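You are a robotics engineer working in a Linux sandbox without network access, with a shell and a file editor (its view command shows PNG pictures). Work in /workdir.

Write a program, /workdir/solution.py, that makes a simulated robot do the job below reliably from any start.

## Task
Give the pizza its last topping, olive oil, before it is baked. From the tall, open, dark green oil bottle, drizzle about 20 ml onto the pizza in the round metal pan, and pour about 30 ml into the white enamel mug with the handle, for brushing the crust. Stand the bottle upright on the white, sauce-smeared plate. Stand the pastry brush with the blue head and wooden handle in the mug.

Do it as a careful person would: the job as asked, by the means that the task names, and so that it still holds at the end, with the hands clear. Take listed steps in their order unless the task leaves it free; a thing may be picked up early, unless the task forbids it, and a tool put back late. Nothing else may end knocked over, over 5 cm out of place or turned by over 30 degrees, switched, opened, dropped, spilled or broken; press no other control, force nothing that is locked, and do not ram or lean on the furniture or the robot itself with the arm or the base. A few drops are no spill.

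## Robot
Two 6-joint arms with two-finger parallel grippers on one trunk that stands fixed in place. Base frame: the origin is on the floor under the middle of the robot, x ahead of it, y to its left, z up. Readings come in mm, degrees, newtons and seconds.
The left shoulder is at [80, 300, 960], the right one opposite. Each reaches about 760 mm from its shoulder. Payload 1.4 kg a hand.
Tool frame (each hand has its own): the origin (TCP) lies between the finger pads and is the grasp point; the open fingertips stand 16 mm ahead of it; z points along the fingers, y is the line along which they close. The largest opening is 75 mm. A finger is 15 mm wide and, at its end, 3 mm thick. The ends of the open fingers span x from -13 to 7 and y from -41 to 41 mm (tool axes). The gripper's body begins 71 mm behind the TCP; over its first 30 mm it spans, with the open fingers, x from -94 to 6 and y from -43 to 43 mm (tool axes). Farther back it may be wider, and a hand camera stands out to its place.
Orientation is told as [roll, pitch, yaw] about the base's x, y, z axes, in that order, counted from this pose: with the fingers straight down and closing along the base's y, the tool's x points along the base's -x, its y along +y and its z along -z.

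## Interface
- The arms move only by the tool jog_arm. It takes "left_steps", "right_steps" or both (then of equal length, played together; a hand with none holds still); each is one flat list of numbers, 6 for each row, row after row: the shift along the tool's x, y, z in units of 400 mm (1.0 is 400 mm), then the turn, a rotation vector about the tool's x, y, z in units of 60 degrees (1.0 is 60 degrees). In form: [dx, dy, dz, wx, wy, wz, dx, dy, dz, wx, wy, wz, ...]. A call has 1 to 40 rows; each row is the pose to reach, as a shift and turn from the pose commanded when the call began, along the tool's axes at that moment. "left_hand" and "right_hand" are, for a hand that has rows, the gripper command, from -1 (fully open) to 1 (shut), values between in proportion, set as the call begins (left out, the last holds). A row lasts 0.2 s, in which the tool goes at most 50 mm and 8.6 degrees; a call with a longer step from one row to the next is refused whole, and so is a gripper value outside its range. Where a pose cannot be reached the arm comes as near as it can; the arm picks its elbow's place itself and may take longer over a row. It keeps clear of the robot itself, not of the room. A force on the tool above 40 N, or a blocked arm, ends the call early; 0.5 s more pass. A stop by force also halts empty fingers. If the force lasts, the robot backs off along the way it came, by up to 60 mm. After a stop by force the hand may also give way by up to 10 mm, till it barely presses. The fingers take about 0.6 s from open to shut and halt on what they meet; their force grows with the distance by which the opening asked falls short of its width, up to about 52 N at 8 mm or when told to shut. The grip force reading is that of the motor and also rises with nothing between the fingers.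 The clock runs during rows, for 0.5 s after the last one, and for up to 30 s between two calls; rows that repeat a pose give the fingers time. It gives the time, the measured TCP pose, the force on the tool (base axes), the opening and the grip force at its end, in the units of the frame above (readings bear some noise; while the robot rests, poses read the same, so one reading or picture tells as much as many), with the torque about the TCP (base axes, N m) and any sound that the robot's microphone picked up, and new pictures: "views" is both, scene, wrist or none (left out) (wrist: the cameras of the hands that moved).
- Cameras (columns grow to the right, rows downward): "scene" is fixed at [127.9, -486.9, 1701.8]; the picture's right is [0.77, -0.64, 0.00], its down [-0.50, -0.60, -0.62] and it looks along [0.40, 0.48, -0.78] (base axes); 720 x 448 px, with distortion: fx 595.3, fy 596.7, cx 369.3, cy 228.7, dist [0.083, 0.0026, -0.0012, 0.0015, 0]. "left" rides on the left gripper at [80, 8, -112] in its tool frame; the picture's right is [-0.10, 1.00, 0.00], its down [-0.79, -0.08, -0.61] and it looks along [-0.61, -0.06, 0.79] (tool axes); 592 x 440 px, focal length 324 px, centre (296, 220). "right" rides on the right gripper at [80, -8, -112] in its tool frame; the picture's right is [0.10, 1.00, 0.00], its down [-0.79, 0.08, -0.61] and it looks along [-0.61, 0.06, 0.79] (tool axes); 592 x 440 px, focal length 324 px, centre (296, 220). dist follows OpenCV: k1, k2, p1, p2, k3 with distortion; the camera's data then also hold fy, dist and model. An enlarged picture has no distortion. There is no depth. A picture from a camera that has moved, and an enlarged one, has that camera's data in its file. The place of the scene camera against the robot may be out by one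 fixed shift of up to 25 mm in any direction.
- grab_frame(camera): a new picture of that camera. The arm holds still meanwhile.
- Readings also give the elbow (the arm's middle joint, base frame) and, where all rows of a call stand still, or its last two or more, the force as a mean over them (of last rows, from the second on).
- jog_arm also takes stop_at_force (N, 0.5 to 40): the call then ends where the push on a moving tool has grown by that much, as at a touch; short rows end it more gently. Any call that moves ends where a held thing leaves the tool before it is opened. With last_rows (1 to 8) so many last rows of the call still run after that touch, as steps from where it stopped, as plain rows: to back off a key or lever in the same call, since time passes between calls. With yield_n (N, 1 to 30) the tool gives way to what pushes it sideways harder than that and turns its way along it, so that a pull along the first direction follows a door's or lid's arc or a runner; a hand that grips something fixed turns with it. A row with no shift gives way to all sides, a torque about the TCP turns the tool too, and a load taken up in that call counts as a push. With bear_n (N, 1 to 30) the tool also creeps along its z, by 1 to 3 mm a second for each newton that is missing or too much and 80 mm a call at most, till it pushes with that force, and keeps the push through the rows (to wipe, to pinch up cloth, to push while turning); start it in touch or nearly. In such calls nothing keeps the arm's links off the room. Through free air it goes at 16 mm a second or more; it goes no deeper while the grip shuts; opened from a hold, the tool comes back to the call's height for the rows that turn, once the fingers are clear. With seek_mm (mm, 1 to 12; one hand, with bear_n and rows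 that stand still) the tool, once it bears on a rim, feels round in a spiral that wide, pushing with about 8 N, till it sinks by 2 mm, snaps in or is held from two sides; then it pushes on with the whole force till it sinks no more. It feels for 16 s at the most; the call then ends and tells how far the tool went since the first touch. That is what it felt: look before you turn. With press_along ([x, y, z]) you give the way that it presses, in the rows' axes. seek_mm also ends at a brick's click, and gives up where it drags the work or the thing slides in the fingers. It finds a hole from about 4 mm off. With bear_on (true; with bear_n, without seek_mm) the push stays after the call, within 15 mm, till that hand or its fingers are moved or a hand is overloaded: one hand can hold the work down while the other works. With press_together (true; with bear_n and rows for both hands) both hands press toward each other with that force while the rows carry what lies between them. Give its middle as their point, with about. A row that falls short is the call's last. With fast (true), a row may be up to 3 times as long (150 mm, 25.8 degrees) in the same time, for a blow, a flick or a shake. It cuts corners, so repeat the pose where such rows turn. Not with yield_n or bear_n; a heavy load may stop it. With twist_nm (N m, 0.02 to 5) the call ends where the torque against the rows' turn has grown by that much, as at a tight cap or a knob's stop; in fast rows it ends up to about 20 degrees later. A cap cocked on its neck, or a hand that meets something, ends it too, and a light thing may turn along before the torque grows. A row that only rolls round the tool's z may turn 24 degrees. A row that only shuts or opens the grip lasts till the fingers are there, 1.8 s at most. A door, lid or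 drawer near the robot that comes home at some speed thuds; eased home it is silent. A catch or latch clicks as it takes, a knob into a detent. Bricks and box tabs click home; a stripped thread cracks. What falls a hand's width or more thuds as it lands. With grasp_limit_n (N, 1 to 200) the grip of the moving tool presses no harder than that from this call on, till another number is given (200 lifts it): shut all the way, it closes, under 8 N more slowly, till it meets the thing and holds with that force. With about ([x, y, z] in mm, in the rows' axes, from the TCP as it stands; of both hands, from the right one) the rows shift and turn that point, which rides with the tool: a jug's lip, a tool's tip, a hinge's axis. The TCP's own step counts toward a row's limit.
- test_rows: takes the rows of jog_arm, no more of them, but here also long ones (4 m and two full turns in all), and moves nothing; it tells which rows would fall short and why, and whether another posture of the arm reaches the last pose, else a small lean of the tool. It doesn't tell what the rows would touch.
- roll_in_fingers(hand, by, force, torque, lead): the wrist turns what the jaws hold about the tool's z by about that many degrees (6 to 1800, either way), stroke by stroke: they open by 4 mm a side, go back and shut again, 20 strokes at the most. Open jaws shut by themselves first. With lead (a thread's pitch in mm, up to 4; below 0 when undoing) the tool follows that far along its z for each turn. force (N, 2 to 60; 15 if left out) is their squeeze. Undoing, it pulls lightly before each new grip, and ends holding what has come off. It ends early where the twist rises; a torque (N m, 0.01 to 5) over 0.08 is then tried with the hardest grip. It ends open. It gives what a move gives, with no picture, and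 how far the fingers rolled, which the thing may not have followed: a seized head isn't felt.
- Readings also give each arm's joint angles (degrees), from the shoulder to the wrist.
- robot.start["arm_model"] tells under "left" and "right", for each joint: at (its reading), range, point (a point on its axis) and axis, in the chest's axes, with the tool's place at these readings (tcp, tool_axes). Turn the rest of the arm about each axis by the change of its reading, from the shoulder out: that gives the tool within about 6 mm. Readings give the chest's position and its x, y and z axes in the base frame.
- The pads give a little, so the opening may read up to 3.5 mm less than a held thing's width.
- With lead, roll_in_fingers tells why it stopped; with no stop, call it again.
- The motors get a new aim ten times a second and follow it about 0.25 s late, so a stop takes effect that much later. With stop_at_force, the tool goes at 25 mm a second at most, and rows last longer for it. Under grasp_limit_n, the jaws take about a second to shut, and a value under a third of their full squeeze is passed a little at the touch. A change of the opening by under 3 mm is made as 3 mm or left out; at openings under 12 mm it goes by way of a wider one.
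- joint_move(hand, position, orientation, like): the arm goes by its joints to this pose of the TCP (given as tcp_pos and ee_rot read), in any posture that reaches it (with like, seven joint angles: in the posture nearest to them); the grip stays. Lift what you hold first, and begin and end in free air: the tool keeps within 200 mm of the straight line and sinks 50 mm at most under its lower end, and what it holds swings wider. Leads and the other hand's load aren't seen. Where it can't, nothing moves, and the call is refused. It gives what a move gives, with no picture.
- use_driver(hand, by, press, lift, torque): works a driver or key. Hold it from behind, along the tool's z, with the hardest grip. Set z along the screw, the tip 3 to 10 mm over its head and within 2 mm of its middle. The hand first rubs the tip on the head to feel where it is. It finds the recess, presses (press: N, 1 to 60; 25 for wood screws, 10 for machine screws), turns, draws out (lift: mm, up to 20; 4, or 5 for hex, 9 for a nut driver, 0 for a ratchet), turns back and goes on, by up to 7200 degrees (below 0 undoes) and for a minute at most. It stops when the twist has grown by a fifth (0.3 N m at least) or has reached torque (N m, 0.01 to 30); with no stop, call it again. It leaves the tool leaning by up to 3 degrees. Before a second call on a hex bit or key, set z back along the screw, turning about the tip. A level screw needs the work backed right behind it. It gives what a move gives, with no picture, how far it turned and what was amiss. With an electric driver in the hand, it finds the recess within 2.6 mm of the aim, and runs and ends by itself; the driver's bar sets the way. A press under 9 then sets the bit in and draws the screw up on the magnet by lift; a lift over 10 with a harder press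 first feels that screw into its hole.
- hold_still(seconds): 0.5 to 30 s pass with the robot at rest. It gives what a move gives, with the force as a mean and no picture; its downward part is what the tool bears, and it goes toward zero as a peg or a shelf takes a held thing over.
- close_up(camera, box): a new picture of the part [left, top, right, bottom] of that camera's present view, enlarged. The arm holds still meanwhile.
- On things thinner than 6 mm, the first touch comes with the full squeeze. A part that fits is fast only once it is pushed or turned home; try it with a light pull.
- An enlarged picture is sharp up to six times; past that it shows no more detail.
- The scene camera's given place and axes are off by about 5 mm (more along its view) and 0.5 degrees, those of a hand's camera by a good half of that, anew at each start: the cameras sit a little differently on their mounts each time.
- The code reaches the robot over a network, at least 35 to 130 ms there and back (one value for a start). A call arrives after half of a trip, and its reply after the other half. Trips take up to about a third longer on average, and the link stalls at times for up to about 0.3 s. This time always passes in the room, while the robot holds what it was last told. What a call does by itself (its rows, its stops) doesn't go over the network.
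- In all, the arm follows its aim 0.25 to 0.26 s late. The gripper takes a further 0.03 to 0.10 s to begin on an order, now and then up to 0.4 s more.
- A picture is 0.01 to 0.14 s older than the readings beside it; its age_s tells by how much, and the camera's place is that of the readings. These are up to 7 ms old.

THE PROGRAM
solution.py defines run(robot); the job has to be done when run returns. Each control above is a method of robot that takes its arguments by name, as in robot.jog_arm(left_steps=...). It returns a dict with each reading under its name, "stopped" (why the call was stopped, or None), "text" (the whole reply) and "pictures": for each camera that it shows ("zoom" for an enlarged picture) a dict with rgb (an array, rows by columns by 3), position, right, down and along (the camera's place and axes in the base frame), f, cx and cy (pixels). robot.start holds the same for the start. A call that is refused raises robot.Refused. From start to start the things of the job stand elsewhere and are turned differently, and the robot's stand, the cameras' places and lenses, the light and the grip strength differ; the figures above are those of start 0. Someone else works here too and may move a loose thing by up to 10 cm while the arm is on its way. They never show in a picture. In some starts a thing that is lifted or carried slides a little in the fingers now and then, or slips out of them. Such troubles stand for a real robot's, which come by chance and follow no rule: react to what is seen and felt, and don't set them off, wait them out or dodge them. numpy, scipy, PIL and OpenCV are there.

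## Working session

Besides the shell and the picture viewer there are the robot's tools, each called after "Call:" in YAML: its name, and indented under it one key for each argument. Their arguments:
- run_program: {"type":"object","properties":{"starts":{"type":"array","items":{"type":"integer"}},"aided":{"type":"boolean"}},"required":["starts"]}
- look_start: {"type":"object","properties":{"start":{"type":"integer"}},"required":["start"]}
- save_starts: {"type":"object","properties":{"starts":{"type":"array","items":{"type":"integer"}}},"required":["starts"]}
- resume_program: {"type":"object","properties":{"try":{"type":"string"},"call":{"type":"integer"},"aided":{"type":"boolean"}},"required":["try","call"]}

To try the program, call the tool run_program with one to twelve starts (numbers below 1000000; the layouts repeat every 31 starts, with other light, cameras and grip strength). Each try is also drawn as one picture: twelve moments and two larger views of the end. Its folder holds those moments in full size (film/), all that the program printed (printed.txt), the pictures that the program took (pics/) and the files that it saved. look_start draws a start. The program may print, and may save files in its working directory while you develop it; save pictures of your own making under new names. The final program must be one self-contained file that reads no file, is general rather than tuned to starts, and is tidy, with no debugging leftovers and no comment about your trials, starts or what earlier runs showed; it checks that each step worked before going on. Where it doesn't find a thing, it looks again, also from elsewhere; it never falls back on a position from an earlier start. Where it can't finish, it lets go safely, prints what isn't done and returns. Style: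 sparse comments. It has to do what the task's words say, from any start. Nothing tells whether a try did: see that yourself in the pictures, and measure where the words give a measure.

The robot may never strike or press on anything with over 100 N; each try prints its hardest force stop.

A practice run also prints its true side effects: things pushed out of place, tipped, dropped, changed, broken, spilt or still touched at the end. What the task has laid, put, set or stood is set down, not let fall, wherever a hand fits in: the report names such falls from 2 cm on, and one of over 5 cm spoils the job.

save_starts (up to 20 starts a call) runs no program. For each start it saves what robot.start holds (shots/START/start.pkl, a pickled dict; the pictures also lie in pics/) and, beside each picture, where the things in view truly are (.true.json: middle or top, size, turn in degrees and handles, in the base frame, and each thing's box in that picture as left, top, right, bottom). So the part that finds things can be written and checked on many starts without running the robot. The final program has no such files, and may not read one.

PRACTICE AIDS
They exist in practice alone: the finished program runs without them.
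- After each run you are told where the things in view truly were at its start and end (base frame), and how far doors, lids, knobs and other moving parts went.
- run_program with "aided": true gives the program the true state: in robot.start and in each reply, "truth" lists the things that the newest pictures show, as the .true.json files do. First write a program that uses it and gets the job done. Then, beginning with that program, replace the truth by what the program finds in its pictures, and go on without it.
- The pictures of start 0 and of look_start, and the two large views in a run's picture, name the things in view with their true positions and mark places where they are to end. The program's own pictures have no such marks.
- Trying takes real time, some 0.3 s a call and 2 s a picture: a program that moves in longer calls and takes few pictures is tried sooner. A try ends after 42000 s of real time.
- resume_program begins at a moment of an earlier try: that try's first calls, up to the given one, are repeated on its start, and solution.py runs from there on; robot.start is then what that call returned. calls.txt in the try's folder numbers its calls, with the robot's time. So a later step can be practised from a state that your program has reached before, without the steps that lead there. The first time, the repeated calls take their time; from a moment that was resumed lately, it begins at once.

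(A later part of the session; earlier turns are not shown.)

```bash
cd /workdir/src; cat calib.py plan.py moves.py oil.py
```

```text
def features(view):
    """Rays and descriptors, taken from the picture and from its top-down rectification."""
    sift = cv2.SIFT_create(2000, contrastThreshold=0.012, enable_precise_upscale=True)
    grey = cv2.cvtColor(view.rgb, cv2.COLOR_RGB2GRAY)
    plain = np.array([[1, 0, -view.centre[0]], [0, 1, -view.centre[1]], [0, 0, view.f]])
    flat = view.T[:3, :3].T @ [[1, 0, -520], [0, -1, 520], [0, 0, -280]]
    rays, codes = [], []
    for to_ray, size in ((plain, grey.shape), (flat, (1040, 1040))):
        ray = np.dstack([*np.mgrid[:size[0], :size[1]][::-1], np.ones(size)]) @ to_ray.T
        uv = (ray[..., :2] / np.maximum(ray[..., 2:], 1.0) * view.f + view.centre).astype(np.float32)
        free = cv2.erode(cv2.remap(view.free, uv, None, cv2.INTER_NEAREST), np.ones((7, 7))) * (ray[..., 2] > 1.0)
        x, y, w, h = cv2.boundingRect(free.astype(np.uint8))
        if min(w, h) < 50:
            continue
        image = cv2.remap(grey, uv[y:y + h, x:x + w], None, cv2.INTER_CUBIC, borderMode=cv2.BORDER_REPLICATE)
        points, found = sift.detectAndCompute(image, free[y:y + h, x:x + w].astype(np.uint8))
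        if len(points) >= 20:
            rays.append(unit(np.array([[p.pt[0] + x, p.pt[1] + y, 1.0] for p in points]) @ to_ray.T))
            codes.append(np.sqrt(found / found.sum(1, keepdims=True)))
    return list(zip(rays, codes))


def epipolar(Ti, Tj, A, B):
    """Angular miss of matched rays and its derivative by the turn and shift of both cameras."""
    a, b, base = A @ Ti[:3, :3].T, B @ Tj[:3, :3].T, Tj[:3, 3] - Ti[:3, 3]
    u, v = np.cross(b, base), np.cross(base, a)
    size = np.sqrt((u * u + v * v).sum(1))[:, None]
    normal = np.cross(a, b) / size
    miss = normal @ base
    normal -= np.outer(miss, base) / (base @ base)
    return miss, np.c_[np.cross(a, u) / size, -normal, np.cross(b, v) / size, normal]


def matches(views):
    found, pairs = [features(view) for view in views], []
    for i, j in itertools.combinations(range(len(views)), 2):
        rays = [np.zeros((0, 6))]
        for (A, a), (B, b) in zip(found[i], found[j]):
            alike = a @ b.T
            rows, best, back = np.arange(len(a)), alike.argmax(1), alike.argmax(0)
            first = alike[rows, best]
            alike[rows, best] = -1.0
            rays.append(np.c_[A, B[best]][(1.0 - first < 0.64 * (1.0 - alike.max(1))) & (back[best] == rows)])
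        A, B = np.hsplit(np.unique(np.vstack(rays), axis=0), 2)
        near = abs(epipolar(views[i].T, views[j].T, A, B)[0]) < 0.14
        A, B = A[near], B[near]
        if len(A) < 15:
            continue
        _, agree = cv2.findEssentialMat(A[:, :2] / A[:, 2:], B[:, :2] / B[:, 2:], np.eye(3), cv2.RANSAC, 0.999, 1 / FOCAL)
        if agree is not None and agree.sum() >= max(14, 0.4 * len(A)):
            pairs.append((i, j, A[agree.ravel() > 0], B[agree.ravel() > 0]))
    return pairs


class Calibration:
    """Fits both arms' errors so that matched rays meet and known rims lie level on one table."""

    def __init__(self, arms, views):
        self.arms, self.views = arms, views
        each = np.r_[np.repeat([0.5, 3.0, 0.3, 2.5], 3), 10.0, 4.0, 3.0]
        # Unknowns: each view's own small error, three rims' shifts, both arms' errors, the table's height.
        self.prior = np.r_[np.tile(np.repeat([math.radians(0.15), 1.0], 3), len(views)), [50.0, 50.0, 0.7] * 3, each, each, 50.0]
        self.x, self.count = np.zeros(len(self.prior)), 6 * len(views) + 9
        self.pairs = matches(views)

    def place_views(self):
        """Sets the views' poses; gives the derivative of poses and rims by the unknowns."""
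        spread = np.eye(self.count, len(self.x))
        spread[self.count - 7::3, -1] = 1.0
        for i, view in enumerate(self.views):
            first, own = self.count + 15 * self.arms.index(view.arm), self.x[6 * i:6 * i + 6]
            view.arm.error = self.x[first:first + 15].copy()
            T = view.arm.camera(view.q, view.told, view.arm.error)
            for k, step in enumerate(np.eye(15) * 0.01):
                U = view.arm.camera(view.q, view.told, view.arm.error + step)
                D = U[:3, :3] @ T[:3, :3].T
                spread[6 * i:6 * i + 6, first + k] = np.r_[(D - D.T)[[2, 0, 1], [1, 2, 0]] / 2, U[:3, 3] - T[:3, 3]] / 0.01
            view.T = pose(turned(np.degrees(own[:3])) @ T[:3, :3], T[:3, 3] + own[3:])
        return spread

    def fit(self, scales, feet=None):
        """Gives the median miss of the matched rays in pixels."""
        for scale in scales:
            spread, terms = self.place_views(), []
            for i, j, A, B in self.pairs:
                miss, J = epipolar(self.views[i].T, self.views[j].T, A, B)
                terms.append((miss * FOCAL, J * FOCAL, min(scale, 0.6) if feet else scale, np.r_[6 * i:6 * i + 6, 6 * j:6 * j + 6]))
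            typical = float(np.median(abs(np.concatenate([term[0] for term in terms]))))
            for k, name in enumerate(feet or ()):
                own = np.arange(3) + self.count - 9 + 3 * k
                foot = feet[name] + spread[own] @ self.x
                for i, view in enumerate(self.views):
                    miss, J = rim_misses(name, view, foot, rim_points(name, view, foot, 3.0 + 2.0 * scale))
                    terms.append((miss, J, scale, np.r_[6 * i:6 * i + 6, own]))
            H, g = np.zeros((self.count, self.count)), np.zeros(self.count)
            for miss, J, width, own in terms:
                weighted = J.T / (width**2 + miss**2)
                H[np.ix_(own, own)] += weighted @ J
                g[own] += weighted @ miss
            self.x -= np.linalg.solve(spread.T @ H @ spread + np.diag(self.prior**-2.0), spread.T @ g + self.x / self.prior**2)
        self.place_views()
        return typical

    def level(self):
        """The median height at which well-spread rays meet."""
        heights = []
        for i, j, A, B in self.pairs:
            Ti, Tj = self.views[i].T, self.views[j].T
            a, b, base = A @ Ti[:3, :3].T, B @ Tj[:3, :3].T, Tj[:3, 3] - Ti[:3, 3]
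            ab = (a * b).sum(1)
            z = Ti[2, 3] + a[:, 2] * (a @ base - ab * (b @ base)) / (1.0 - ab**2 + 1e-9)
            heights += list(z[(ab < 0.985) & (z > 500.0)])
        return float(np.median(heights))


def calibrate(arms, views, middle, half):
    """Sets the arms' errors and the views' poses; gives the table's height."""
    calibration = Calibration(arms, views)
    if len(calibration.pairs) < len(views) // 2:
        raise Failure("the hand cameras show too little")
    calibration.fit((30, 15, 8, 4, 2, 1, 1, 0.6, 0.6, 0.6))
    start = np.array([*middle, calibration.level() - 8.0])
    fits = {name: fit_rim(name, views, rim_candidates(name, views, start, half, 1)[0][0], 20.0) for name in RIMS}
    feet = {name: foot for name, (foot, share) in fits.items() if share > 0.3}
    if not feet:
        return start[2]
    table = np.median([foot[2] for foot in feet.values()])
    calibration.fit((3, 2, 2, 1, 1, 1, 0.7, 0.7, 0.7, 0.7), {name: np.r_[foot[:2], table] for name, foot in feet.items()})
    return table + calibration.x[-1]


REST = np.array([-35.0, 0.0, 85.0, 75.0, 90.0, 0.0])
SURVEY = np.array([[-50, 5, 75, 80, 75, -75], [-30, -10, 90, 80, 70, -70], [-5, 25, 55, 80, 50, -60],
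                   [15, 25, 55, 80, 50, -90], [40, -20, 95, 75, 100, -10], [50, -10, 90, 75, 115, 50],
                   [45, -15, 95, 80, 110, 65], [10, -15, 95, 80, 115, 65], REST], float)
SURVEY_AGAIN = np.vstack([(SURVEY[:-2] + SURVEY[1:-1]) / 2.0, REST])
STAND, STAND_HALF = np.array([30.0, 0.0, 600.0]), np.array([135.0, 445.0, 285.0])


def gaps(spheres, others):
    return np.linalg.norm(spheres[:, None, :3] - others[:, :3], axis=2) - spheres[:, 3:] - others[:, 3]


class Space:
    """What an arm keeps clear of: a floor, upright posts (x, y, radius, top) and the other arm at some joint angles."""

    def __init__(self, arm, floor, posts, other, angles, gap):
        """With a gap, the fingers are that far open and may reach down through the floor."""
        self.arm, self.floor, self.gap, self.posts = arm, floor, gap, np.reshape(posts, (-1, 4))
        self.others = np.vstack([NOTHING, *map(other.spheres, angles)])
        self.ghosts = np.vstack([NOTHING, *map(other.ghost, angles)])

    def room(self, q):
        s = self.arm.spheres(q, self.gap)
        p, r = s[:, :3], s[:, 3]
        stand = np.linalg.norm(np.maximum(abs(p[:-3] - STAND) - STAND_HALF, 0.0), axis=1) - r[:-3]
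        room = min((p[:, 2] - r)[6 if self.gap else 0:].min() - self.floor, stand.min(), (np.hypot(p[:, 0] + 50.0, p[:, 1]) - r).min() - 40.0,
                   gaps(s[:-10], s[-4:]).min() + 10.0)
        if len(self.posts):
            aside = np.linalg.norm(p[:, None, :2] - self.posts[:, :2], axis=2) - self.posts[:, 2]
            room = min(room, (np.hypot(np.maximum(aside, 0.0), np.maximum(p[:, 2:] - self.posts[:, 3], 0.0)) - r[:, None]).min())
        apart = gaps(s, self.others).min(initial=999.0)
        return min(room, apart - 10.0, gaps(self.arm.ghost(q), self.ghosts).min() - 3.0 if apart < 160.0 else room)

    def route(self, start, goal, margin=25.0, allowed=lambda q: True):
        """Joint waypoints from start to goal, found by two growing trees, or None."""
        ends = [(q, self.room(q) - 3.0) for q in (start, goal)]

        def fine(q):
            need = min(margin, *(room + 0.5 * abs(q - end).max() for end, room in ends))
            return self.room(q) > need and allowed(q)

        clear = lambda a, b: all(fine(q) for q in between(a, b, 3.0))
        if clear(start, goal):
            return [goal]
        random, trees = np.random.default_rng(0), ([[start]], [[goal]])
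        low, high = (LIMITS + self.arm.error[:6, None] + [3.0, -3.0]).T
        for n in range(1500):
            target = start + (goal - start) * random.uniform() + random.normal(0.0, 12.0 + 0.04 * n, 6)
            target, reached = np.clip(target, low, high), []
            for tree in trees:
                branch = min(tree, key=lambda nodes: abs(nodes[-1] - target).max())
                steps = between(branch[-1], target, 3.0)
                free = list(itertools.takewhile(fine, steps))
                if len(free) == len(steps):
                    reached.append(branch + [target])
                if len(free) > 2:
                    tree.append(branch + [free[-1]])
            if len(reached) == 2:
                nodes, path = reached[0] + reached[1][-2::-1], []
                while len(nodes) > 1:
                    far = next((k for k in range(len(nodes) - 1, 1, -1) if clear(nodes[0], nodes[k])), 1)
                    nodes = nodes[far:]
                    path.append(nodes[0])
                return path
        return None


def rise(arm, height):
    """Go straight up, leaning the fingers forward only where the wrist needs it."""
    T, path = arm.tool(), []
    across, lean = rz(SIDE[arm.hand] * arm.aim[0])[:, 1], 0.0
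    for z in np.arange(T[2, 3] + 15.0, height + 15.0, 15.0):
        for lean in np.arange(lean, 60.0, 2.0):
            q, room = arm.solve(pose(turned(-lean * across) @ T[:3, :3], [*T[:2, 3], z]))
            if room > 0.0:
                path.append(q)
                break
    if path:
        arm.follow(path)


GRIP_HEIGHT, NECK_HEIGHT, CARRY = 135.0, 255.0, 20.0
BOTTLE_BALLS = np.array([[0, 0, z, 39] for z in (36, 75, 115, 155, 190)] + [[0, 0, 238, 16], [0, 0, 274, 16]], float)
BRUSH_BALLS = np.array([[u, 0, 0, 18 if u > 40 else 12] for u in range(-92, 100, 22)], float)
BRUSH_TIP, BRUSH_GAP, PLATE_WELL = (103.0, 0.0, 0.0), 44.0, 9.0
# Where the lip goes: how far short of the vessel's middle, and how far to each side.
STROKES = {"pan": ((-45.0, 70.0), (-20.0, 70.0), (0.0, 70.0), (25.0, 70.0), (50.0, 70.0), (70.0, 65.0), (90.0, 50.0)),
           "mug": ((0.0, 0.0),)}


@contextlib.contextmanager
def holding(arm, inside, shape, weight, centre=0.0):
    """Plan as if the arm held a thing whose pose in the tool's frame is inside."""
    before = arm.weight, arm.centre, arm.held
    arm.hold(inside, shape, weight, centre)
    try:
        yield
    finally:
        arm.weight, arm.centre, arm.held = before


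def ease(space, poses, enough=-99.0):
    """How comfortably the arm passes these tool poses: 1 is ample, under 0 is impossible."""
    least, before = 9.0, None
    for T in poses:
        q, room = space.arm.solve(T)
        least = min(least, room / 12.0)
        if least > max(0.0, enough):
            least = min(least, (space.room(q) - 2.0) / 25.0, (84.0 - abs(q[4] - 90.0)) / 15.0)
        if least <= max(0.0, enough) or (before is not None and abs(q - before).max() > 60.0):
            return -1.0
        before = q
    return least


def choose(options):
    """The best of (cost, rate, result), where rate(enough) gives the ease; as (worth, result) or None."""
    best = None
    for cost, rate, result in sorted(options, key=lambda option: option[0]):
        enough = best[0] + cost if best else 0.0
        if enough >= 1.0:
            break
        value = min(1.0, rate(enough))
        if value > max(0.0, enough):
            best = (value - cost, result)
    return best


def worth(choice):
    return choice[0] if choice else -1.0


def steps_at(T, steps):
    return [T @ step for step in steps]


def side_grip(pitch):
    return pose(ry(pitch) @ FLANGE, [0.0, 0.0, GRIP_HEIGHT])


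def way_in(grip, back):
    """Steps from above and behind a bottle to its grip; x is the way of approach."""
    return [shifted(by) @ grip for by in ([-back, 0, 70.0], [-62.0, 0, 5.0], [-30.0, 0, 0], [0, 0, 0])]


def grasp_options(space, B, grip):
    for quarter, back in itertools.product(range(4), (100.0, 66.0)):
        face = standing([0, 0, 0, 90.0 * quarter])
        steps = steps_at(face, way_in(grip, back))
        yield (100.0 - back) / 150.0, functools.partial(ease, space, steps_at(B, steps)), (steps, face)


def landing(space, stand, inside, steps):
    """The rate and the tool poses for setting a held thing down at this pose, and for leaving back along the steps."""
    down = [stand @ shifted([-0.4 * height, 0.0, height]) @ inv(inside) for height in (90.0, 40.0, 0.0)]
    out = [stand @ step @ inv(inside @ steps[-1]) for step in steps]

    def rate(enough):
        with holding(space.arm, inside, NOTHING, 0.0):
            value = ease(space, out, enough)
        return min(value, ease(space, down[:2], enough), space.arm.solve(down[-1])[1] / 12.0) if value > 0.0 else value

    return rate, (down, out)


def plate_options(space, plate, inside):
    """Ways to stand the held bottle on the plate."""
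    outward = unit((plate - shoulder_of(space.arm.hand)) * [1, 1, 0])
    for short, turn, back in itertools.product(np.arange(0.0, 29.0, 4.0), range(-70, 71, 10), (100.0, 66.0)):
        stand = standing([*(plate + PLATE_WELL * UP - short * outward), heading_of(outward) + turn])
        yield short / 40.0 + abs(turn) / 400.0 + (100.0 - back) / 200.0, *landing(space, stand, inside, way_in(inv(inside), back))


class Tipping:
    """Poses of a bottle that tips toward heading, with its lip over the spot at the tilt where oil starts."""

    def __init__(self, hand, spot, sweep, heading, spin, onset):
        self.hand, self.spot, self.sweep, self.heading, self.spin, self.onset = hand, spot, sweep, heading, spin, onset

    def turn(self, tilt):
        return rz(self.heading) @ ry(tilt) @ rz(self.spin)

    def at(self, tilt, across):
        """Across (-1 to 1) turns about the shoulder, so that a stroke leaves the tilt alone."""
        pivot = self.spot + 12.0 * UP - self.turn(self.onset) @ UP * (TALL - GRIP_HEIGHT)
        raised = 105.0 * max(0.0, 1.0 - (tilt / (self.onset - 6.0)) ** 2)
        shoulder = shoulder_of(self.hand)
        swing = rz(math.degrees(self.sweep * across / np.linalg.norm((self.spot - shoulder)[:2])))
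        B = pose(self.turn(tilt), pivot + raised * UP - self.turn(tilt) @ UP * GRIP_HEIGHT)
        return pose(swing, shoulder - swing @ shoulder) @ B

    def stages(self):
        """From upright to the deepest tilt, across, and back."""
        stages = [(part, -1.0) for part in (0.0, 0.25, 0.5, 0.75, 0.92, 1.08)]
        stages += [(1.08, 1.0), (0.75, 1.0), (0.4, 0.5), (0.0, 0.0)] * bool(self.sweep)
        return [(part * self.onset, across) for part, across in stages]


def tipping_options(space, name, foot, inside, onset, wish=0.0):
    """Ways to pour onto the pizza or into the mug, best with the lip this far short of its middle."""
    hand = space.arm.hand
    out = unit((foot - shoulder_of(hand)) * [1, 1, 0])
    for (short, sweep), height, side, turn, skew in itertools.product(
            STROKES[name], (125.0, 140.0, 160.0), (-90.0, 90.0), range(-60, 61, 12), (0.0, 8.0, 15.0, 30.0)):
        tip = Tipping(hand, foot - short * out + height * UP, sweep, heading_of(out) + turn - side, side * (1.0 - skew / 90.0), onset)
        rate = lambda enough, tip=tip: ease(space, (tip.at(*stage) @ inv(inside) for stage in tip.stages()[::-1]), enough)
        yield abs(short - wish) / 300.0 + (height - 125.0) / 250.0 + skew / 60.0 + abs(turn) / 1000.0, rate, tip


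def neck_grips():
    for heading, pitch in itertools.product(range(0, 360, 15), (70.0, 55.0, 40.0, 25.0, 10.0)):
        grip = pose(rz(heading) @ ry(pitch) @ FLANGE, NECK_HEIGHT * UP)
        yield (70.0 - pitch) / 400.0, [grip @ shifted(-back * UP) for back in (100.0, 60.0, 0.0)]


def brush_grips(places, leans, rolls):
    """Steps, in the brush's frame, to grips on its handle that have the fingertips at the table."""
    for along, lean, roll, flip in itertools.product(places, leans, rolls, (0.0, 180.0)):
        R = rx(roll) @ ry(lean) @ rz(flip) @ DOWN
        tips = np.array([[-9.0, 0.0, 16.0], [4.0, 0.0, 16.0]]) @ R.T
        grip = pose(R, [along, 0.0, 8.0 * abs(math.sin(math.radians(roll))) - 6.0] - tips[tips[:, 2].argmin()])
        steps = [shifted(0.5 * back * (UP - R[:, 2])) @ grip for back in (100.0, 40.0, 0.0)]
        yield abs(along - places[0]) / 200.0 + abs(lean) / 150.0 + abs(roll) / 50.0, steps


def carry_options(space, start, goal, grips):
    """Ways to take a thing at start, carry it just off the table and leave it at goal."""
    turn = rotvec(start[:3, :3].T @ goal[:3, :3])
    way = [pose(start[:3, :3] @ turned(turn * t), start[:3, 3] * (1 - t) + goal[:3, 3] * t) for t in np.linspace(0, 1, 4)]
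    for cost, steps in grips:
        poses = [start @ steps[0], *(shifted(rise * UP) @ T @ steps[-1] for T in way for rise in (0.0, CARRY)), goal @ steps[0]]
        yield cost, functools.partial(ease, space, poses), steps


def mug_way(mug, heading, lean):
    """Brush poses on the way into the mug, the last one leaning on its rim."""
    R, out = rz(heading) @ ry(90.0 - lean), rz(heading)[:, 0]
    last = 76.0 * math.tan(math.radians(lean)) - 32.0
    return [pose(R, mug + side * out + rise * UP - 103.0 * R[:, 0]) for side, rise in ((0.0, 135.0), (0.3 * last, 80.0), (last, 8.0))]


def brush_in_mug(view, mug):
    poses = [mug_way(mug, heading, lean)[-1] for heading in range(0, 360, 5) for lean in (30.0, 34.0, 38.0, 42.0)]
    return max(brush_score(view, mug[2], K, mug[2] + 85.0) for K in poses) > 0.2


def mug_options(space, mug, inside):
    for heading, lean in itertools.product(range(0, 360, 10), (24.0, 30.0, 36.0)):
        poses = [K @ inv(inside) for K in mug_way(mug, heading, lean)]
        poses.append(shifted(25.0 * UP) @ poses[-1] @ shifted([0.0, 0.0, -60.0]))
        yield (lean - 24.0) / 40.0, functools.partial(ease, space, poses), (poses, None)


def viewpoints(space, target, rise, far, headings=None, hidden=(), seed=0):
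    """Joint angles from which the camera sees the target past the hidden spheres, best first.

    rise, far and headings, each as (wished, tolerance), tell where the camera lies from the target."""
    arm, random, count = space.arm, np.random.default_rng(seed), 6000
    spans = [random.normal(0.0, 1.3, count).clip(-3.0, 3.0) for _ in range(3)]
    up, reach = np.radians(rise[0] + rise[1] * spans[0]), far[0] + far[1] * spans[1]
    round_ = np.radians(random.choice(headings[0], count) + headings[1] * spans[2] if headings else random.uniform(0.0, 360.0, count))
    ways = np.c_[np.cos(up) * np.cos(round_), np.cos(up) * np.sin(round_), np.sin(up)]
    pixels = np.c_[random.uniform(-110.0, 110.0, count), random.uniform(85.0, 115.0, count) - HEIGHT / 2, np.full(count, FOCAL)]
    hidden = np.reshape(hidden, (-1, 4))
    along = np.clip(ways @ (hidden[:, :3] - target).T, 0.0, reach[:, None])
    clear = np.linalg.norm(target + along[..., None] * ways[:, None] - hidden[:, :3], axis=2) > hidden[:, 3]
    frame = lambda ahead, top: np.array([ahead, unit(np.cross(top, ahead)), np.cross(ahead, unit(np.cross(top, ahead)))]).T
    for k in np.argsort(spans[0] ** 2 + spans[1] ** 2 + spans[2] ** 2 * bool(headings) + (pixels[:, 0] / 150.0) ** 2):
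        if not clear[k].all():
            continue
        seen = frame(arm.mount[:3, :3] @ unit(pixels[k]), np.array([-1.0, 0.0, 0.0]))
        for roll in (0.0, -30.0, 30.0, -60.0, 60.0, -90.0, 90.0):
            R = frame(-ways[k], UP) @ rx(roll) @ seen.T
            T = pose(R, target + reach[k] * ways[k] - R @ arm.mount[:3, 3])
            q, room = arm.solve(T)
            if room > 3.0 and abs(q[4] - 90.0) < 72.0 and space.room(q) > 28.0:
                yield q
                break


CELLS = np.array([[x, y, z] for z in np.arange(BOTTOM + 1.0, TALL, 2.0)
                  for half, power in [[np.interp(z, SECTIONS[:, 0], column) for column in SECTIONS.T[1:]]]
                  for x in np.arange(-29.0, 30.0, 2.0) for y in np.arange(-29.0, 30.0, 2.0)
                  if abs(x) ** power + abs(y) ** power < (half - WALL) ** power])
MOUTH = 10.0
BLURS = (2.0, 0.9, 0.4)


def volume_under(up, height):
    """Millilitres in the bottle below a level plane; up is the vertical in the bottle's frame."""
    return 0.008 * np.clip((height - CELLS @ up) / 2.0 + 0.5, 0.0, 1.0).sum()


def onset_tilt(volume, spin):
    """The tilt at which this much oil reaches the lip."""
    tilts = np.arange(100.0, 45.0, -1.0)
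    ups = [(ry(tilt) @ rz(spin))[2] for tilt in tilts]
    return float(np.interp(volume, [volume_under(up, TALL * up[2] - MOUTH * math.hypot(*up[:2])) for up in ups], tilts))


class Print:
    """The label as it was first seen. By it the bottle is found again to a fraction of a millimetre."""

    def __init__(self, view, B):
        eye, self.parts = apply(inv(B), view.T[:3, 3]), {}
        for blur, step in zip(BLURS, (2.5, 1.3, 0.8)):
            points = np.array([[x, side * face_at(x), z] for side, half, _, (low, high) in LABELS if side * eye[1] > 0.0
                               for x in np.arange(1.0 - half, half, step) for z in np.arange(low, high + 2.0, step)])
            tone, free = self.detail(view, B, points, blur).T
            self.parts[blur] = points[free > 0.99], tone[free > 0.99]

    @staticmethod
    def detail(view, B, points, blur, shifts=0.0):
        if ("print", blur) not in view.fields:
            grey, pixels = view.log.mean(2), blur * view.f / np.linalg.norm(apply(B, 130.0 * UP) - view.T[:3, 3])
            tone = cv2.GaussianBlur(grey, (0, 0), pixels) - cv2.GaussianBlur(grey, (0, 0), 2.5 * pixels)
            view.fields["print", blur] = np.dstack([np.tanh(6.0 * tone), cv2.erode(view.free, np.ones((9, 9)))])
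        return sample(view.fields["print", blur], view.project(apply(B, points) + shifts))

    def score(self, views, B, blur, shifts=np.zeros((1, 3))):
        points, first = self.parts[blur]
        tone, free = np.moveaxis(self.detail(views[-1], B, points, blur, shifts[:, None]), -1, 0)
        return (tone * free) @ first / np.sqrt(((tone**2 * free).sum(1) + 1.0) * (free @ first**2 + 0.1 * first @ first))


def fit_held(score, views, B, labels, drop, aside):
    """The pose and score of a held bottle near B, whose y is the fingers' closing line: it slides and turns about that.

    It is sought up to drop mm lower, and about aside mm along y."""
    moved = lambda x: B @ shifted(GRIP_HEIGHT * UP + x[:3]) @ pose(turned(x[3:]), np.zeros(3)) @ shifted(-GRIP_HEIGHT * UP)
    slides = np.array(list(itertools.product(range(-12, 13, 3), {0, 3 * (aside // 3), -3 * (aside // 3)}, range(-drop, 10, 3))), float)
    starts = []
    for turn in np.arange(-12.0, 13.0, 3.0):
        values = score(views, moved(np.array([0, 0, 0, 0, turn, 0])) @ labels, BLURS[0], slides @ B[:3, :3].T)
        values -= 0.001 * np.linalg.norm(slides, axis=1) + 0.002 * abs(turn)
        starts.append((values.max(), np.r_[slides[values.argmax()], 0.0, turn, 0.0]))
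    fits = []
    for _, x in sorted(starts, key=lambda start: -start[0])[:2]:
        for blur in BLURS:
            def agreement(step):
                y = x + step
                return score(views, moved(y) @ labels, blur)[0] - 0.004 * ((y[[1, 3, 5]] / [aside, 0.7, 1.2]) ** 2).sum()
            step, value = climb(agreement, blur * np.array([1.0, 1.0, 1.0, 0.3, 0.5, 0.5]), 3)
            x = x + step
        fits.append((moved(x), value))
    return max(fits, key=lambda fit: fit[1])


def oil_level(view, B, levels):
    """The level at which the oil's edge draws a bright orange line on the near wall; None if that is in doubt."""
    eye, up = apply(inv(B), view.T[:3, 3]), B[2, :3]
    rings = np.array([section(z, WALL, 180) for z in levels])
    rings[..., 2] -= rings[..., :2] @ up[:2] / up[2]
    normals = unit(np.cross(np.roll(rings, -1, 1) - np.roll(rings, 1, 1), UP))
    open_ = (normals * unit((eye - rings) * [1, 1, 0])).sum(2) > 0.3
    glass = rings + unit(eye - rings) * 1.4 * WALL
    for side, half, _, (_, top) in LABELS:
        open_ &= (side * glass[..., 1] < 0.0) | (abs(glass[..., 0]) > half + 1.5) | (glass[..., 2] > top + 3.0)
    pixel = view.f / np.linalg.norm(eye - rings[len(rings) // 2].mean(0))
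    tones = cv2.GaussianBlur(view.log, (0, 0), max(0.6, 0.2 * pixel)) @ np.float32([[7.0, 16.0], [0.0, 0.0], [0.0, -16.0]])
    below, on, above = (sample(tones, view.project(apply(B, rings + rise * UP))) for rise in (-1.2, 0.0, 1.2))
    open_ &= sample(view.free, view.project(apply(B, rings))) > 0.99
    share = (np.clip((on - np.maximum(below, above)).min(2), 0.0, 1.0) * open_).sum(1) / (open_.sum(1) + 10.0)
    apart = abs(levels - levels[share.argmax()])
    level = float(np.average(levels, weights=share**2 * (apart < 1.0) + 1e-12))
    return level if share.max() > max(0.12, 1.7 * share[apart > 2.5].max()) else None
```

```bash
cd /workdir/src; cat bench.py carry.py
```

```text
HIGH, LOW = 80.0, 38.0
MIDDLE, HALF = (560.0, 100.0), 620.0
THINGS = ("pan", "plate", "mug", "bottle", "brush")
POSTS = (("pan", 185.0, 46.0), ("plate", 101.0, 20.0), ("mug", 46.0, 80.0), ("mug", 78.0, 70.0),
         ("bottle", 39.0, 205.0), ("bottle", 16.0, 290.0))
# For each thing: the height to look at, and the camera's wished rise and distance.
SIGHTS = {"pan": (44.0, (50.0, 12.0), (480.0, 60.0)), "plate": (15.0, (45.0, 12.0), (400.0, 70.0)),
          "mug": (85.0, (50.0, 12.0), (340.0, 60.0)), "bottle": (140.0, (22.0, 9.0), (450.0, 50.0)),
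          "brush": (5.0, (60.0, 12.0), (380.0, 60.0))}


class Bench:
    """Both arms, and the poses of the things that stand on the table."""

    def __init__(self, robot):
        self.arms = [Arm(robot, hand) for hand in SIDE]
        self.table, self.at, self.clutter, self.lost, self.mishaps = None, {}, None, False, 0

    def other(self, arm):
        return self.arms[arm is self.arms[0]]

    def space(self, arm, busy=()):
        """Free air, beside the other arm as it is and as it will be (busy)."""
        other = self.other(arm)
        return Space(arm, self.table + HIGH, self.posts(), other, [other.aim, *busy], None)

    def low_space(self, arm, without=None, gap=None):
        return Space(arm, self.table + LOW, self.posts(without), self.other(arm), [], gap)

    def posts(self, without=None):
        return np.array([[*self.at[name][:2, 3], radius, self.table + top] for name, radius, top in POSTS
                         if name in self.at and name != without])

    def travel(self, arm, goal):
        """Go through free air to these joint angles; a held bottle stays upright."""
        if abs(arm.aim - goal).max() < 0.1:
            return
        other, loaded = self.other(arm), arm.weight > 2.0
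        axis = unit(arm.held[-1, :3] - arm.held[0, :3]) if loaded else None
        upright = lambda q: not loaded or fk(arm.hand, q)[2, :3] @ axis > 0.93
        path = self.space(arm).route(arm.aim, goal, allowed=upright)
        if path is None and not len(other.held) and abs(other.aim - REST).max() > 1.0 and goal is not REST:
            self.travel(other, REST)
            path = self.space(arm).route(arm.aim, goal, allowed=upright)
        if path is None:
            raise Failure(f"no free way for the {arm.hand} arm")
        arm.follow(path, speed=0.7 if loaded else 1.0, rest=1)

    def watch(self, eye, target, rise, far, headings=None, busy=(), seed=0):
        """Bring a camera to see the target, clear of the joint angles (busy) that the other arm will have."""
        other = self.other(eye)
        hidden = [sphere for q in busy or [other.aim] for sphere in other.spheres(q)
                  if np.linalg.norm(sphere[:3] - target) > sphere[3] + 25.0]
        if "bottle" in self.at and np.linalg.norm((self.at["bottle"][:3, 3] - target)[:2]) > 60.0:
            hidden += list(np.c_[apply(self.at["bottle"], BOTTLE_BALLS[:, :3]), BOTTLE_BALLS[:, 3] + 20.0])
        found = viewpoints(self.space(eye, busy), target, rise, far, headings, hidden, seed + 10 * self.mishaps)
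        for q in itertools.islice(found, 0, 12, 3):
            path = self.space(eye).route(eye.aim, q)
            if path:
                eye.follow(path, rest=1)
                return True
        return False

    def meet(self, arm, goals, *view):
        """Bring the arm to the first of its goals; tells whether the other one's camera has the view for all of them."""
        eye = self.other(arm)
        watching = self.watch(eye, *view, goals)
        if not watching:
            self.travel(eye, REST)
        before = eye.aim
        self.travel(arm, goals[0])
        return (watching and eye.aim is before) or self.watch(eye, *view, goals)

    def picture(self, eye, target, zoom=1.0, of_load=False):
        """A view without the other arm and, unless that is what is looked at, its load."""
        view, other = eye.look(target, zoom), self.other(eye)
        view.hide(other.spheres(other.aim)[len(other.held) * of_load:], apply(inv(view.T), target)[2])
        return view

    def sight(self, name):
        return np.array([*self.at[name][:2, 3], self.table + SIGHTS[name][0]])

    def recognise(self, name, views, half, middle=None):
        """The thing's pose within half (mm) of the middle, or else of its last place; None if it is not seen."""
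        middle = np.array([*(self.at[name][:2, 3] if middle is None else middle), self.table])
        near = half < 30.0
        if name == "brush":
            found, score = find_brush(views, middle, half, self.at[name] if near else None)
            return found if score > (0.55 if near else 0.33) else None
        if name == "bottle":
            found, score = fit_bottle(views, self.at[name], half, (-8.0, 0.0, 8.0)) if near else find_bottle(views, middle, half)
            return found if score > 0.28 else None
        feet = [foot for foot, _ in rim_candidates(name, views, middle, half, 3)] + [middle] * near
        foot, share = max((fit_rim(name, views, foot, 0.5) for foot in feet), key=lambda fit: fit[1])
        return shifted(foot) if share > 0.42 else None

    def round_of_views(self, arms, poses, go):
        views = []
        for arm, q in itertools.product(arms, poses):
            go(arm, q)
            views.append(arm.look())
        return views

    def survey(self):
        """Look over the table, calibrate both arms on what they see and find the things."""
        for arm in self.arms:
            rise(arm, 1085.0)
        for arm in sorted(self.arms, key=lambda arm: -abs(arm.told[1, 3])):
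            arm.follow([REST])
        views = []
        for poses in (SURVEY, SURVEY_AGAIN):
            views += self.round_of_views(self.arms, poses, lambda arm, q: arm.follow([q], rest=1))
            self.table = calibrate(self.arms, views, MIDDLE, HALF)
            for arm in self.arms:
                arm.aim = arm.joints()
            found = {name: self.recognise(name, views, HALF, MIDDLE) for name in THINGS}
            self.at = {name: T for name, T in found.items() if T is not None}
            if len(self.at) == len(THINGS):
                self.clutter = clutter_map(views, np.array([*MIDDLE, self.table]), HALF)
                return
        raise Failure("did not find the " + ", ".join(name for name in THINGS if name not in self.at))

    def locate(self, name):
        """Find a thing anew near its last place, from more and more sides."""
        views, target = [], self.sight(name)
        eyes = sorted((arm for arm in self.arms if not len(arm.held)), key=lambda arm: np.linalg.norm(shoulder_of(arm.hand) - target))
        _, up, far = SIGHTS[name]
        for n in range(6):
            eye = eyes[n % len(eyes)]
            wish = ([n * 137.0], 45.0) if views else None
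            if self.watch(eye, target, up, (far[0] + 30.0 + 15.0 * n, far[1]), wish, seed=n):
                views.append(self.picture(eye, target))
                found = self.recognise(name, views[-3:], 140.0 + 30.0 * n) if len(views) > (name == "bottle") else None
                if found is not None:
                    self.at[name] = found
                    return
        raise Failure(f"lost sight of the {name}")

    def still_there(self, name, eyes, planned):
        """Look again and keep what is seen; tells whether a plan made for that pose still holds."""
        found = self.recognise(name, [self.picture(eye, self.sight(name)) for eye in eyes], 12.0)
        if found is not None:
            self.at[name] = found
        self.lost = found is None
        return not self.lost and np.linalg.norm((found - planned)[:2, 3]) < 16.0 and angle(found, planned) < 12.0

    def reach(self, arm, name, steps, gap):
        """Go through the steps (tool poses in the thing's frame), looking before each; False if the thing has moved."""
        planned, other = self.at[name], self.other(arm)
        goals = [arm.solve(planned @ step)[0] for step in steps]
        if name == "bottle":
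            sides = [heading_of((planned @ steps[-1])[:, 2]) + turn for turn in (-75.0, 75.0)]
            self.travel(arm, REST)
            eyes = [arm] + [other] * self.meet(arm, goals, self.sight(name), *SIGHTS[name][1:], (sides, 25.0))
        else:
            self.travel(other, REST)
            self.travel(arm, goals[0])
            eyes = [arm]
        for k, step in enumerate(steps[1:]):
            if not self.still_there(name, eyes, planned) or arm.solve(self.at[name] @ steps[-1])[1] < -3.0:
                self.withdraw(arm, [planned @ back for back in steps[:k + 1]])
                if self.lost:
                    self.locate(name)
                return False
            if gap < 75.0 and k == len(steps) - 2:
                arm.open(gap)
            arm.glide(self.at[name] @ step, speed=0.4)
            if name == "bottle" or k < len(steps) - 2:
                arm.settle()
        return True

    def withdraw(self, arm, poses):
        """Back along the poses from the last to the first, keeping the offset that the tool has from the last."""
        offset = arm.pose_at(arm.aim) @ inv(poses[-1])
        if len(poses) > 1:
            arm.follow([arm.solve(offset @ T)[0] for T in poses[-2::-1]], speed=0.5)
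        if arm.gap < 70.0 and not len(arm.held):
            arm.open(75.0)


# For what is carried: its spheres, its weight and the height of its centre; the fingers' opening beside it; its outline.
LOADS = {"bottle": (BOTTLE_BALLS, 8.9, 108.0), "brush": (BRUSH_BALLS, 0.0, 0.0)}
OPENINGS = {"bottle": 75.0, "brush": BRUSH_GAP}
OUTLINES = {"bottle": np.vstack([ring(np.zeros(3), 16.0 * k, 6 * k + 1) for k in range(4)]),
            "brush": np.array([[u, v, 0.0] for u in range(-110, 111, 10) for v in range(-24, 25, 12)])}


class Carrier(Bench):
    """Takes, carries and sets down one thing at a time."""

    def __init__(self, robot):
        super().__init__(robot)
        self.holder, self.load, self.missing = None, None, None
        # The load's pose in the tool, where it came from, the steps to its grip, and its true frame in the one used for these.
        self.inside, self.home, self.steps, self.frame = None, None, None, None

    def pick(self, arm, name, steps, widths, face=np.eye(4)):
        """Go in through the steps and shut the fingers; True if they hold the thing."""
        if not self.reach(arm, name, steps, OPENINGS[name]):
            return False
        for depth in np.arange(8.0, 33.0, 6.0) if name == "brush" else ():
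            before = arm.tool()[2, 3]
            arm.glide(shifted(-depth * UP) @ self.at[name] @ steps[-1], speed=0.2, ease=2)
            if before - arm.tool()[2, 3] < 2.0 and arm.miss()[2] < -9.0:
                break
        arm.open(0.0, rows=6)
        if not widths[0] < arm.gap < widths[1]:
            arm.open(OPENINGS[name])
            self.withdraw(arm, steps_at(self.at[name], steps))
            self.locate(name)
            return False
        self.holder, self.load, self.home, self.frame = arm, name, self.at.pop(name) @ face, inv(face)
        self.steps = steps_at(self.frame, steps)
        self.inside = inv(self.steps[-1])
        arm.hold(self.inside, *LOADS[name])
        return True

    def lift(self, by):
        arm = self.holder
        arm.aim = arm.joints()
        arm.glide(shifted(by * UP) @ arm.pose_at(arm.aim), speed=0.25, ease=6)
        if self.load == "bottle":
            arm.weigh()

    def set_down(self, out):
        """Lower the load to the last of these tool poses, hand its weight over, let go and leave along them."""
        arm, T = self.holder, out[-1]
        arm.glide(shifted(CARRY * UP) @ T, speed=0.3)
        arm.settle()
        arm.glide(shifted(-4.0 * UP) @ T, speed=0.2)
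        if arm.weight:
            arm.weight *= 0.4
            arm.follow([arm.aim], ease=6, rest=2)
        sunk = T[2, 3] - arm.tool()[2, 3]
        if sunk > 25.0:
            arm.weight /= 0.4
            arm.glide(shifted(90.0 * UP) @ T, speed=0.4)
            raise Failure(f"found nothing under the {self.load}")
        self.at[self.load], self.holder = T @ self.inside @ self.frame, None
        arm.unload()
        arm.glide(shifted(-sunk * UP) @ T, speed=0.2, ease=6)
        arm.settle(tries=2)
        arm.open(OPENINGS[self.load], rows=5)
        self.withdraw(arm, out)

    def free_places(self, name, start, moves):
        """(cost, pose) of places for a thing, by the clutter under its outline where it did not lie at the start."""
        outline, posts = OUTLINES[name], self.posts(name)[:, :3]
        if name == "bottle":
            posts = np.vstack([posts, np.c_[apply(self.at["brush"], BRUSH_BALLS[:, :3])[:, :2], BRUSH_BALLS[:, 3]]])
        for dx, dy, turn in moves:
            goal = shifted([dx, dy, 0.0]) @ start @ standing([0, 0, 0, turn])
            points = apply(goal, outline)
            new = np.linalg.norm(points[:, None] - apply(start, outline), axis=2).min(1) > 8.0
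            room = np.linalg.norm(points[:, None, :2] - posts[:, :2], axis=2) - posts[:, 2]
            if (room.min(1) > np.where(new, 0.0, -14.0)).all():
                yield 1.5 * (self.clutter(points) * new).mean() + math.hypot(dx, dy) / 500.0 + abs(turn) / 600.0, goal

    def shift(self, name, moves, grips, widths, benefit):
        """Move a thing that lies badly for its use to a better place; False if there is none."""
        start, options = self.at[name], []
        places = list(self.free_places(name, start, moves))
        for arm in self.arms:
            space = self.low_space(arm, name, OPENINGS[name] if name == "brush" else None)
            usable = [(cost, steps) for cost, steps in grips if ease(space, steps_at(start, steps)) > 0.0]
            for cost, goal in places if usable else ():
                carry = functools.cache(functools.partial(lambda *what: choose(carry_options(*what)), space, start, goal, usable))
                rate = lambda enough, carry=carry, goal=goal: min(worth(carry()), benefit(goal)) if worth(carry()) > enough else -1.0
                options.append((cost, rate, (arm, carry, goal)))
        best = choose(options)
        if best:
            arm, carry, goal = best[1]
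            if self.pick(arm, name, carry()[1], widths):
                self.lift(CARRY)
                self.set_down(steps_at(goal, self.steps))
        return bool(best)

    def put_back(self):
        """Leave the load where it was taken, or near there if something has come in the way."""
        arm = self.holder
        for name in list(self.at):
            if np.linalg.norm((self.at[name] - self.home)[:2, 3]) < (335.0 if name == "pan" else 240.0):
                self.locate(name)
        space = self.low_space(arm, None, OPENINGS[self.load] if self.load == "brush" else None)
        moves = itertools.product(range(-90, 91, 30), range(-120, 121, 30), range(-40, 41, 20))
        best = choose((cost, *landing(space, stand, self.inside, self.steps))
                      for cost, stand in self.free_places(self.load, self.home, moves))
        if not best:
            raise Failure(f"no free place for the {self.load}")
        down, out = best[1]
        self.travel(self.other(arm), REST)
        self.travel(arm, arm.solve(down[0])[0])
        arm.glide(down[1], speed=0.4)
        self.set_down(out)

    def hover(self, name, plan):
        """Bring the load to the first of the tool poses that plan() chooses, with the other camera on the vessel.

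        Gives the vessel's pose for which the choice was made, and the choice."""
        arm = self.holder
        for _ in range(4):
            planned, best = self.at[name], plan()
            if not best:
                raise Failure(f"the {name} is out of reach")
            poses = best[1][0]
            sides = [heading_of(poses[0][:, 1]) + turn for turn in (0.0, 180.0)]
            if not self.meet(arm, [arm.solve(T)[0] for T in poses], self.sight(name), *SIGHTS[name][1:], (sides, 40.0)):
                raise Failure(f"no view of the {name}")
            if self.still_there(name, [self.other(arm)], planned):
                return planned, best[1]
            if self.lost:
                self.locate(name)
        raise Failure(f"the {name} does not stay in its place")

    def back_off(self, arm):
        """Leave the things on the table: upward with a load, else back along the fingers."""
        T, (back, up) = arm.pose_at(arm.aim), (0.0, 100.0) if arm is self.holder else (80.0, 25.0)
        if arm.spheres(arm.aim)[:, 2].min() < self.table + 200.0 or self.space(arm).room(arm.aim) < 0.0:
            paths = (arm.line(T, shifted(part * up * UP) @ T @ shifted(-part * back * UP)) for part in (1.0, 0.6, 0.3))
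            arm.follow(next(filter(None, paths), [arm.aim]), speed=0.4)

    def rest(self):
        for arm in sorted(self.arms, key=lambda arm: -arm.told[2, 3]):
            self.travel(arm, REST)

    def recover(self):
        """After a mishap: empty the hands safely, rest the arms and find again what was lost."""
        self.mishaps += 1
        if self.table is None:
            return
        if self.holder:
            arm = self.holder
            now = arm.tool() @ self.inside
            below = standing([*now[:2, 3], self.home[2, 3], heading_of(now[:, 0])])
            if arm.gap < EMPTY:
                self.at[self.load], self.missing, self.holder = below, self.load, None
                arm.unload()
                arm.follow([arm.aim], ease=4)
            elif now[2, 3] < self.table + 40.0:
                self.set_down(landing(None, below, self.inside, self.steps)[1][1])
            else:
                self.back_off(arm)
                self.put_back()
        for arm in self.arms:
            arm.open(min(75.0, arm.gap + BRUSH_GAP))
            self.back_off(arm)
            arm.open(75.0)
        self.rest()
        if self.missing:
            self.locate(self.missing)
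            self.missing = None
```

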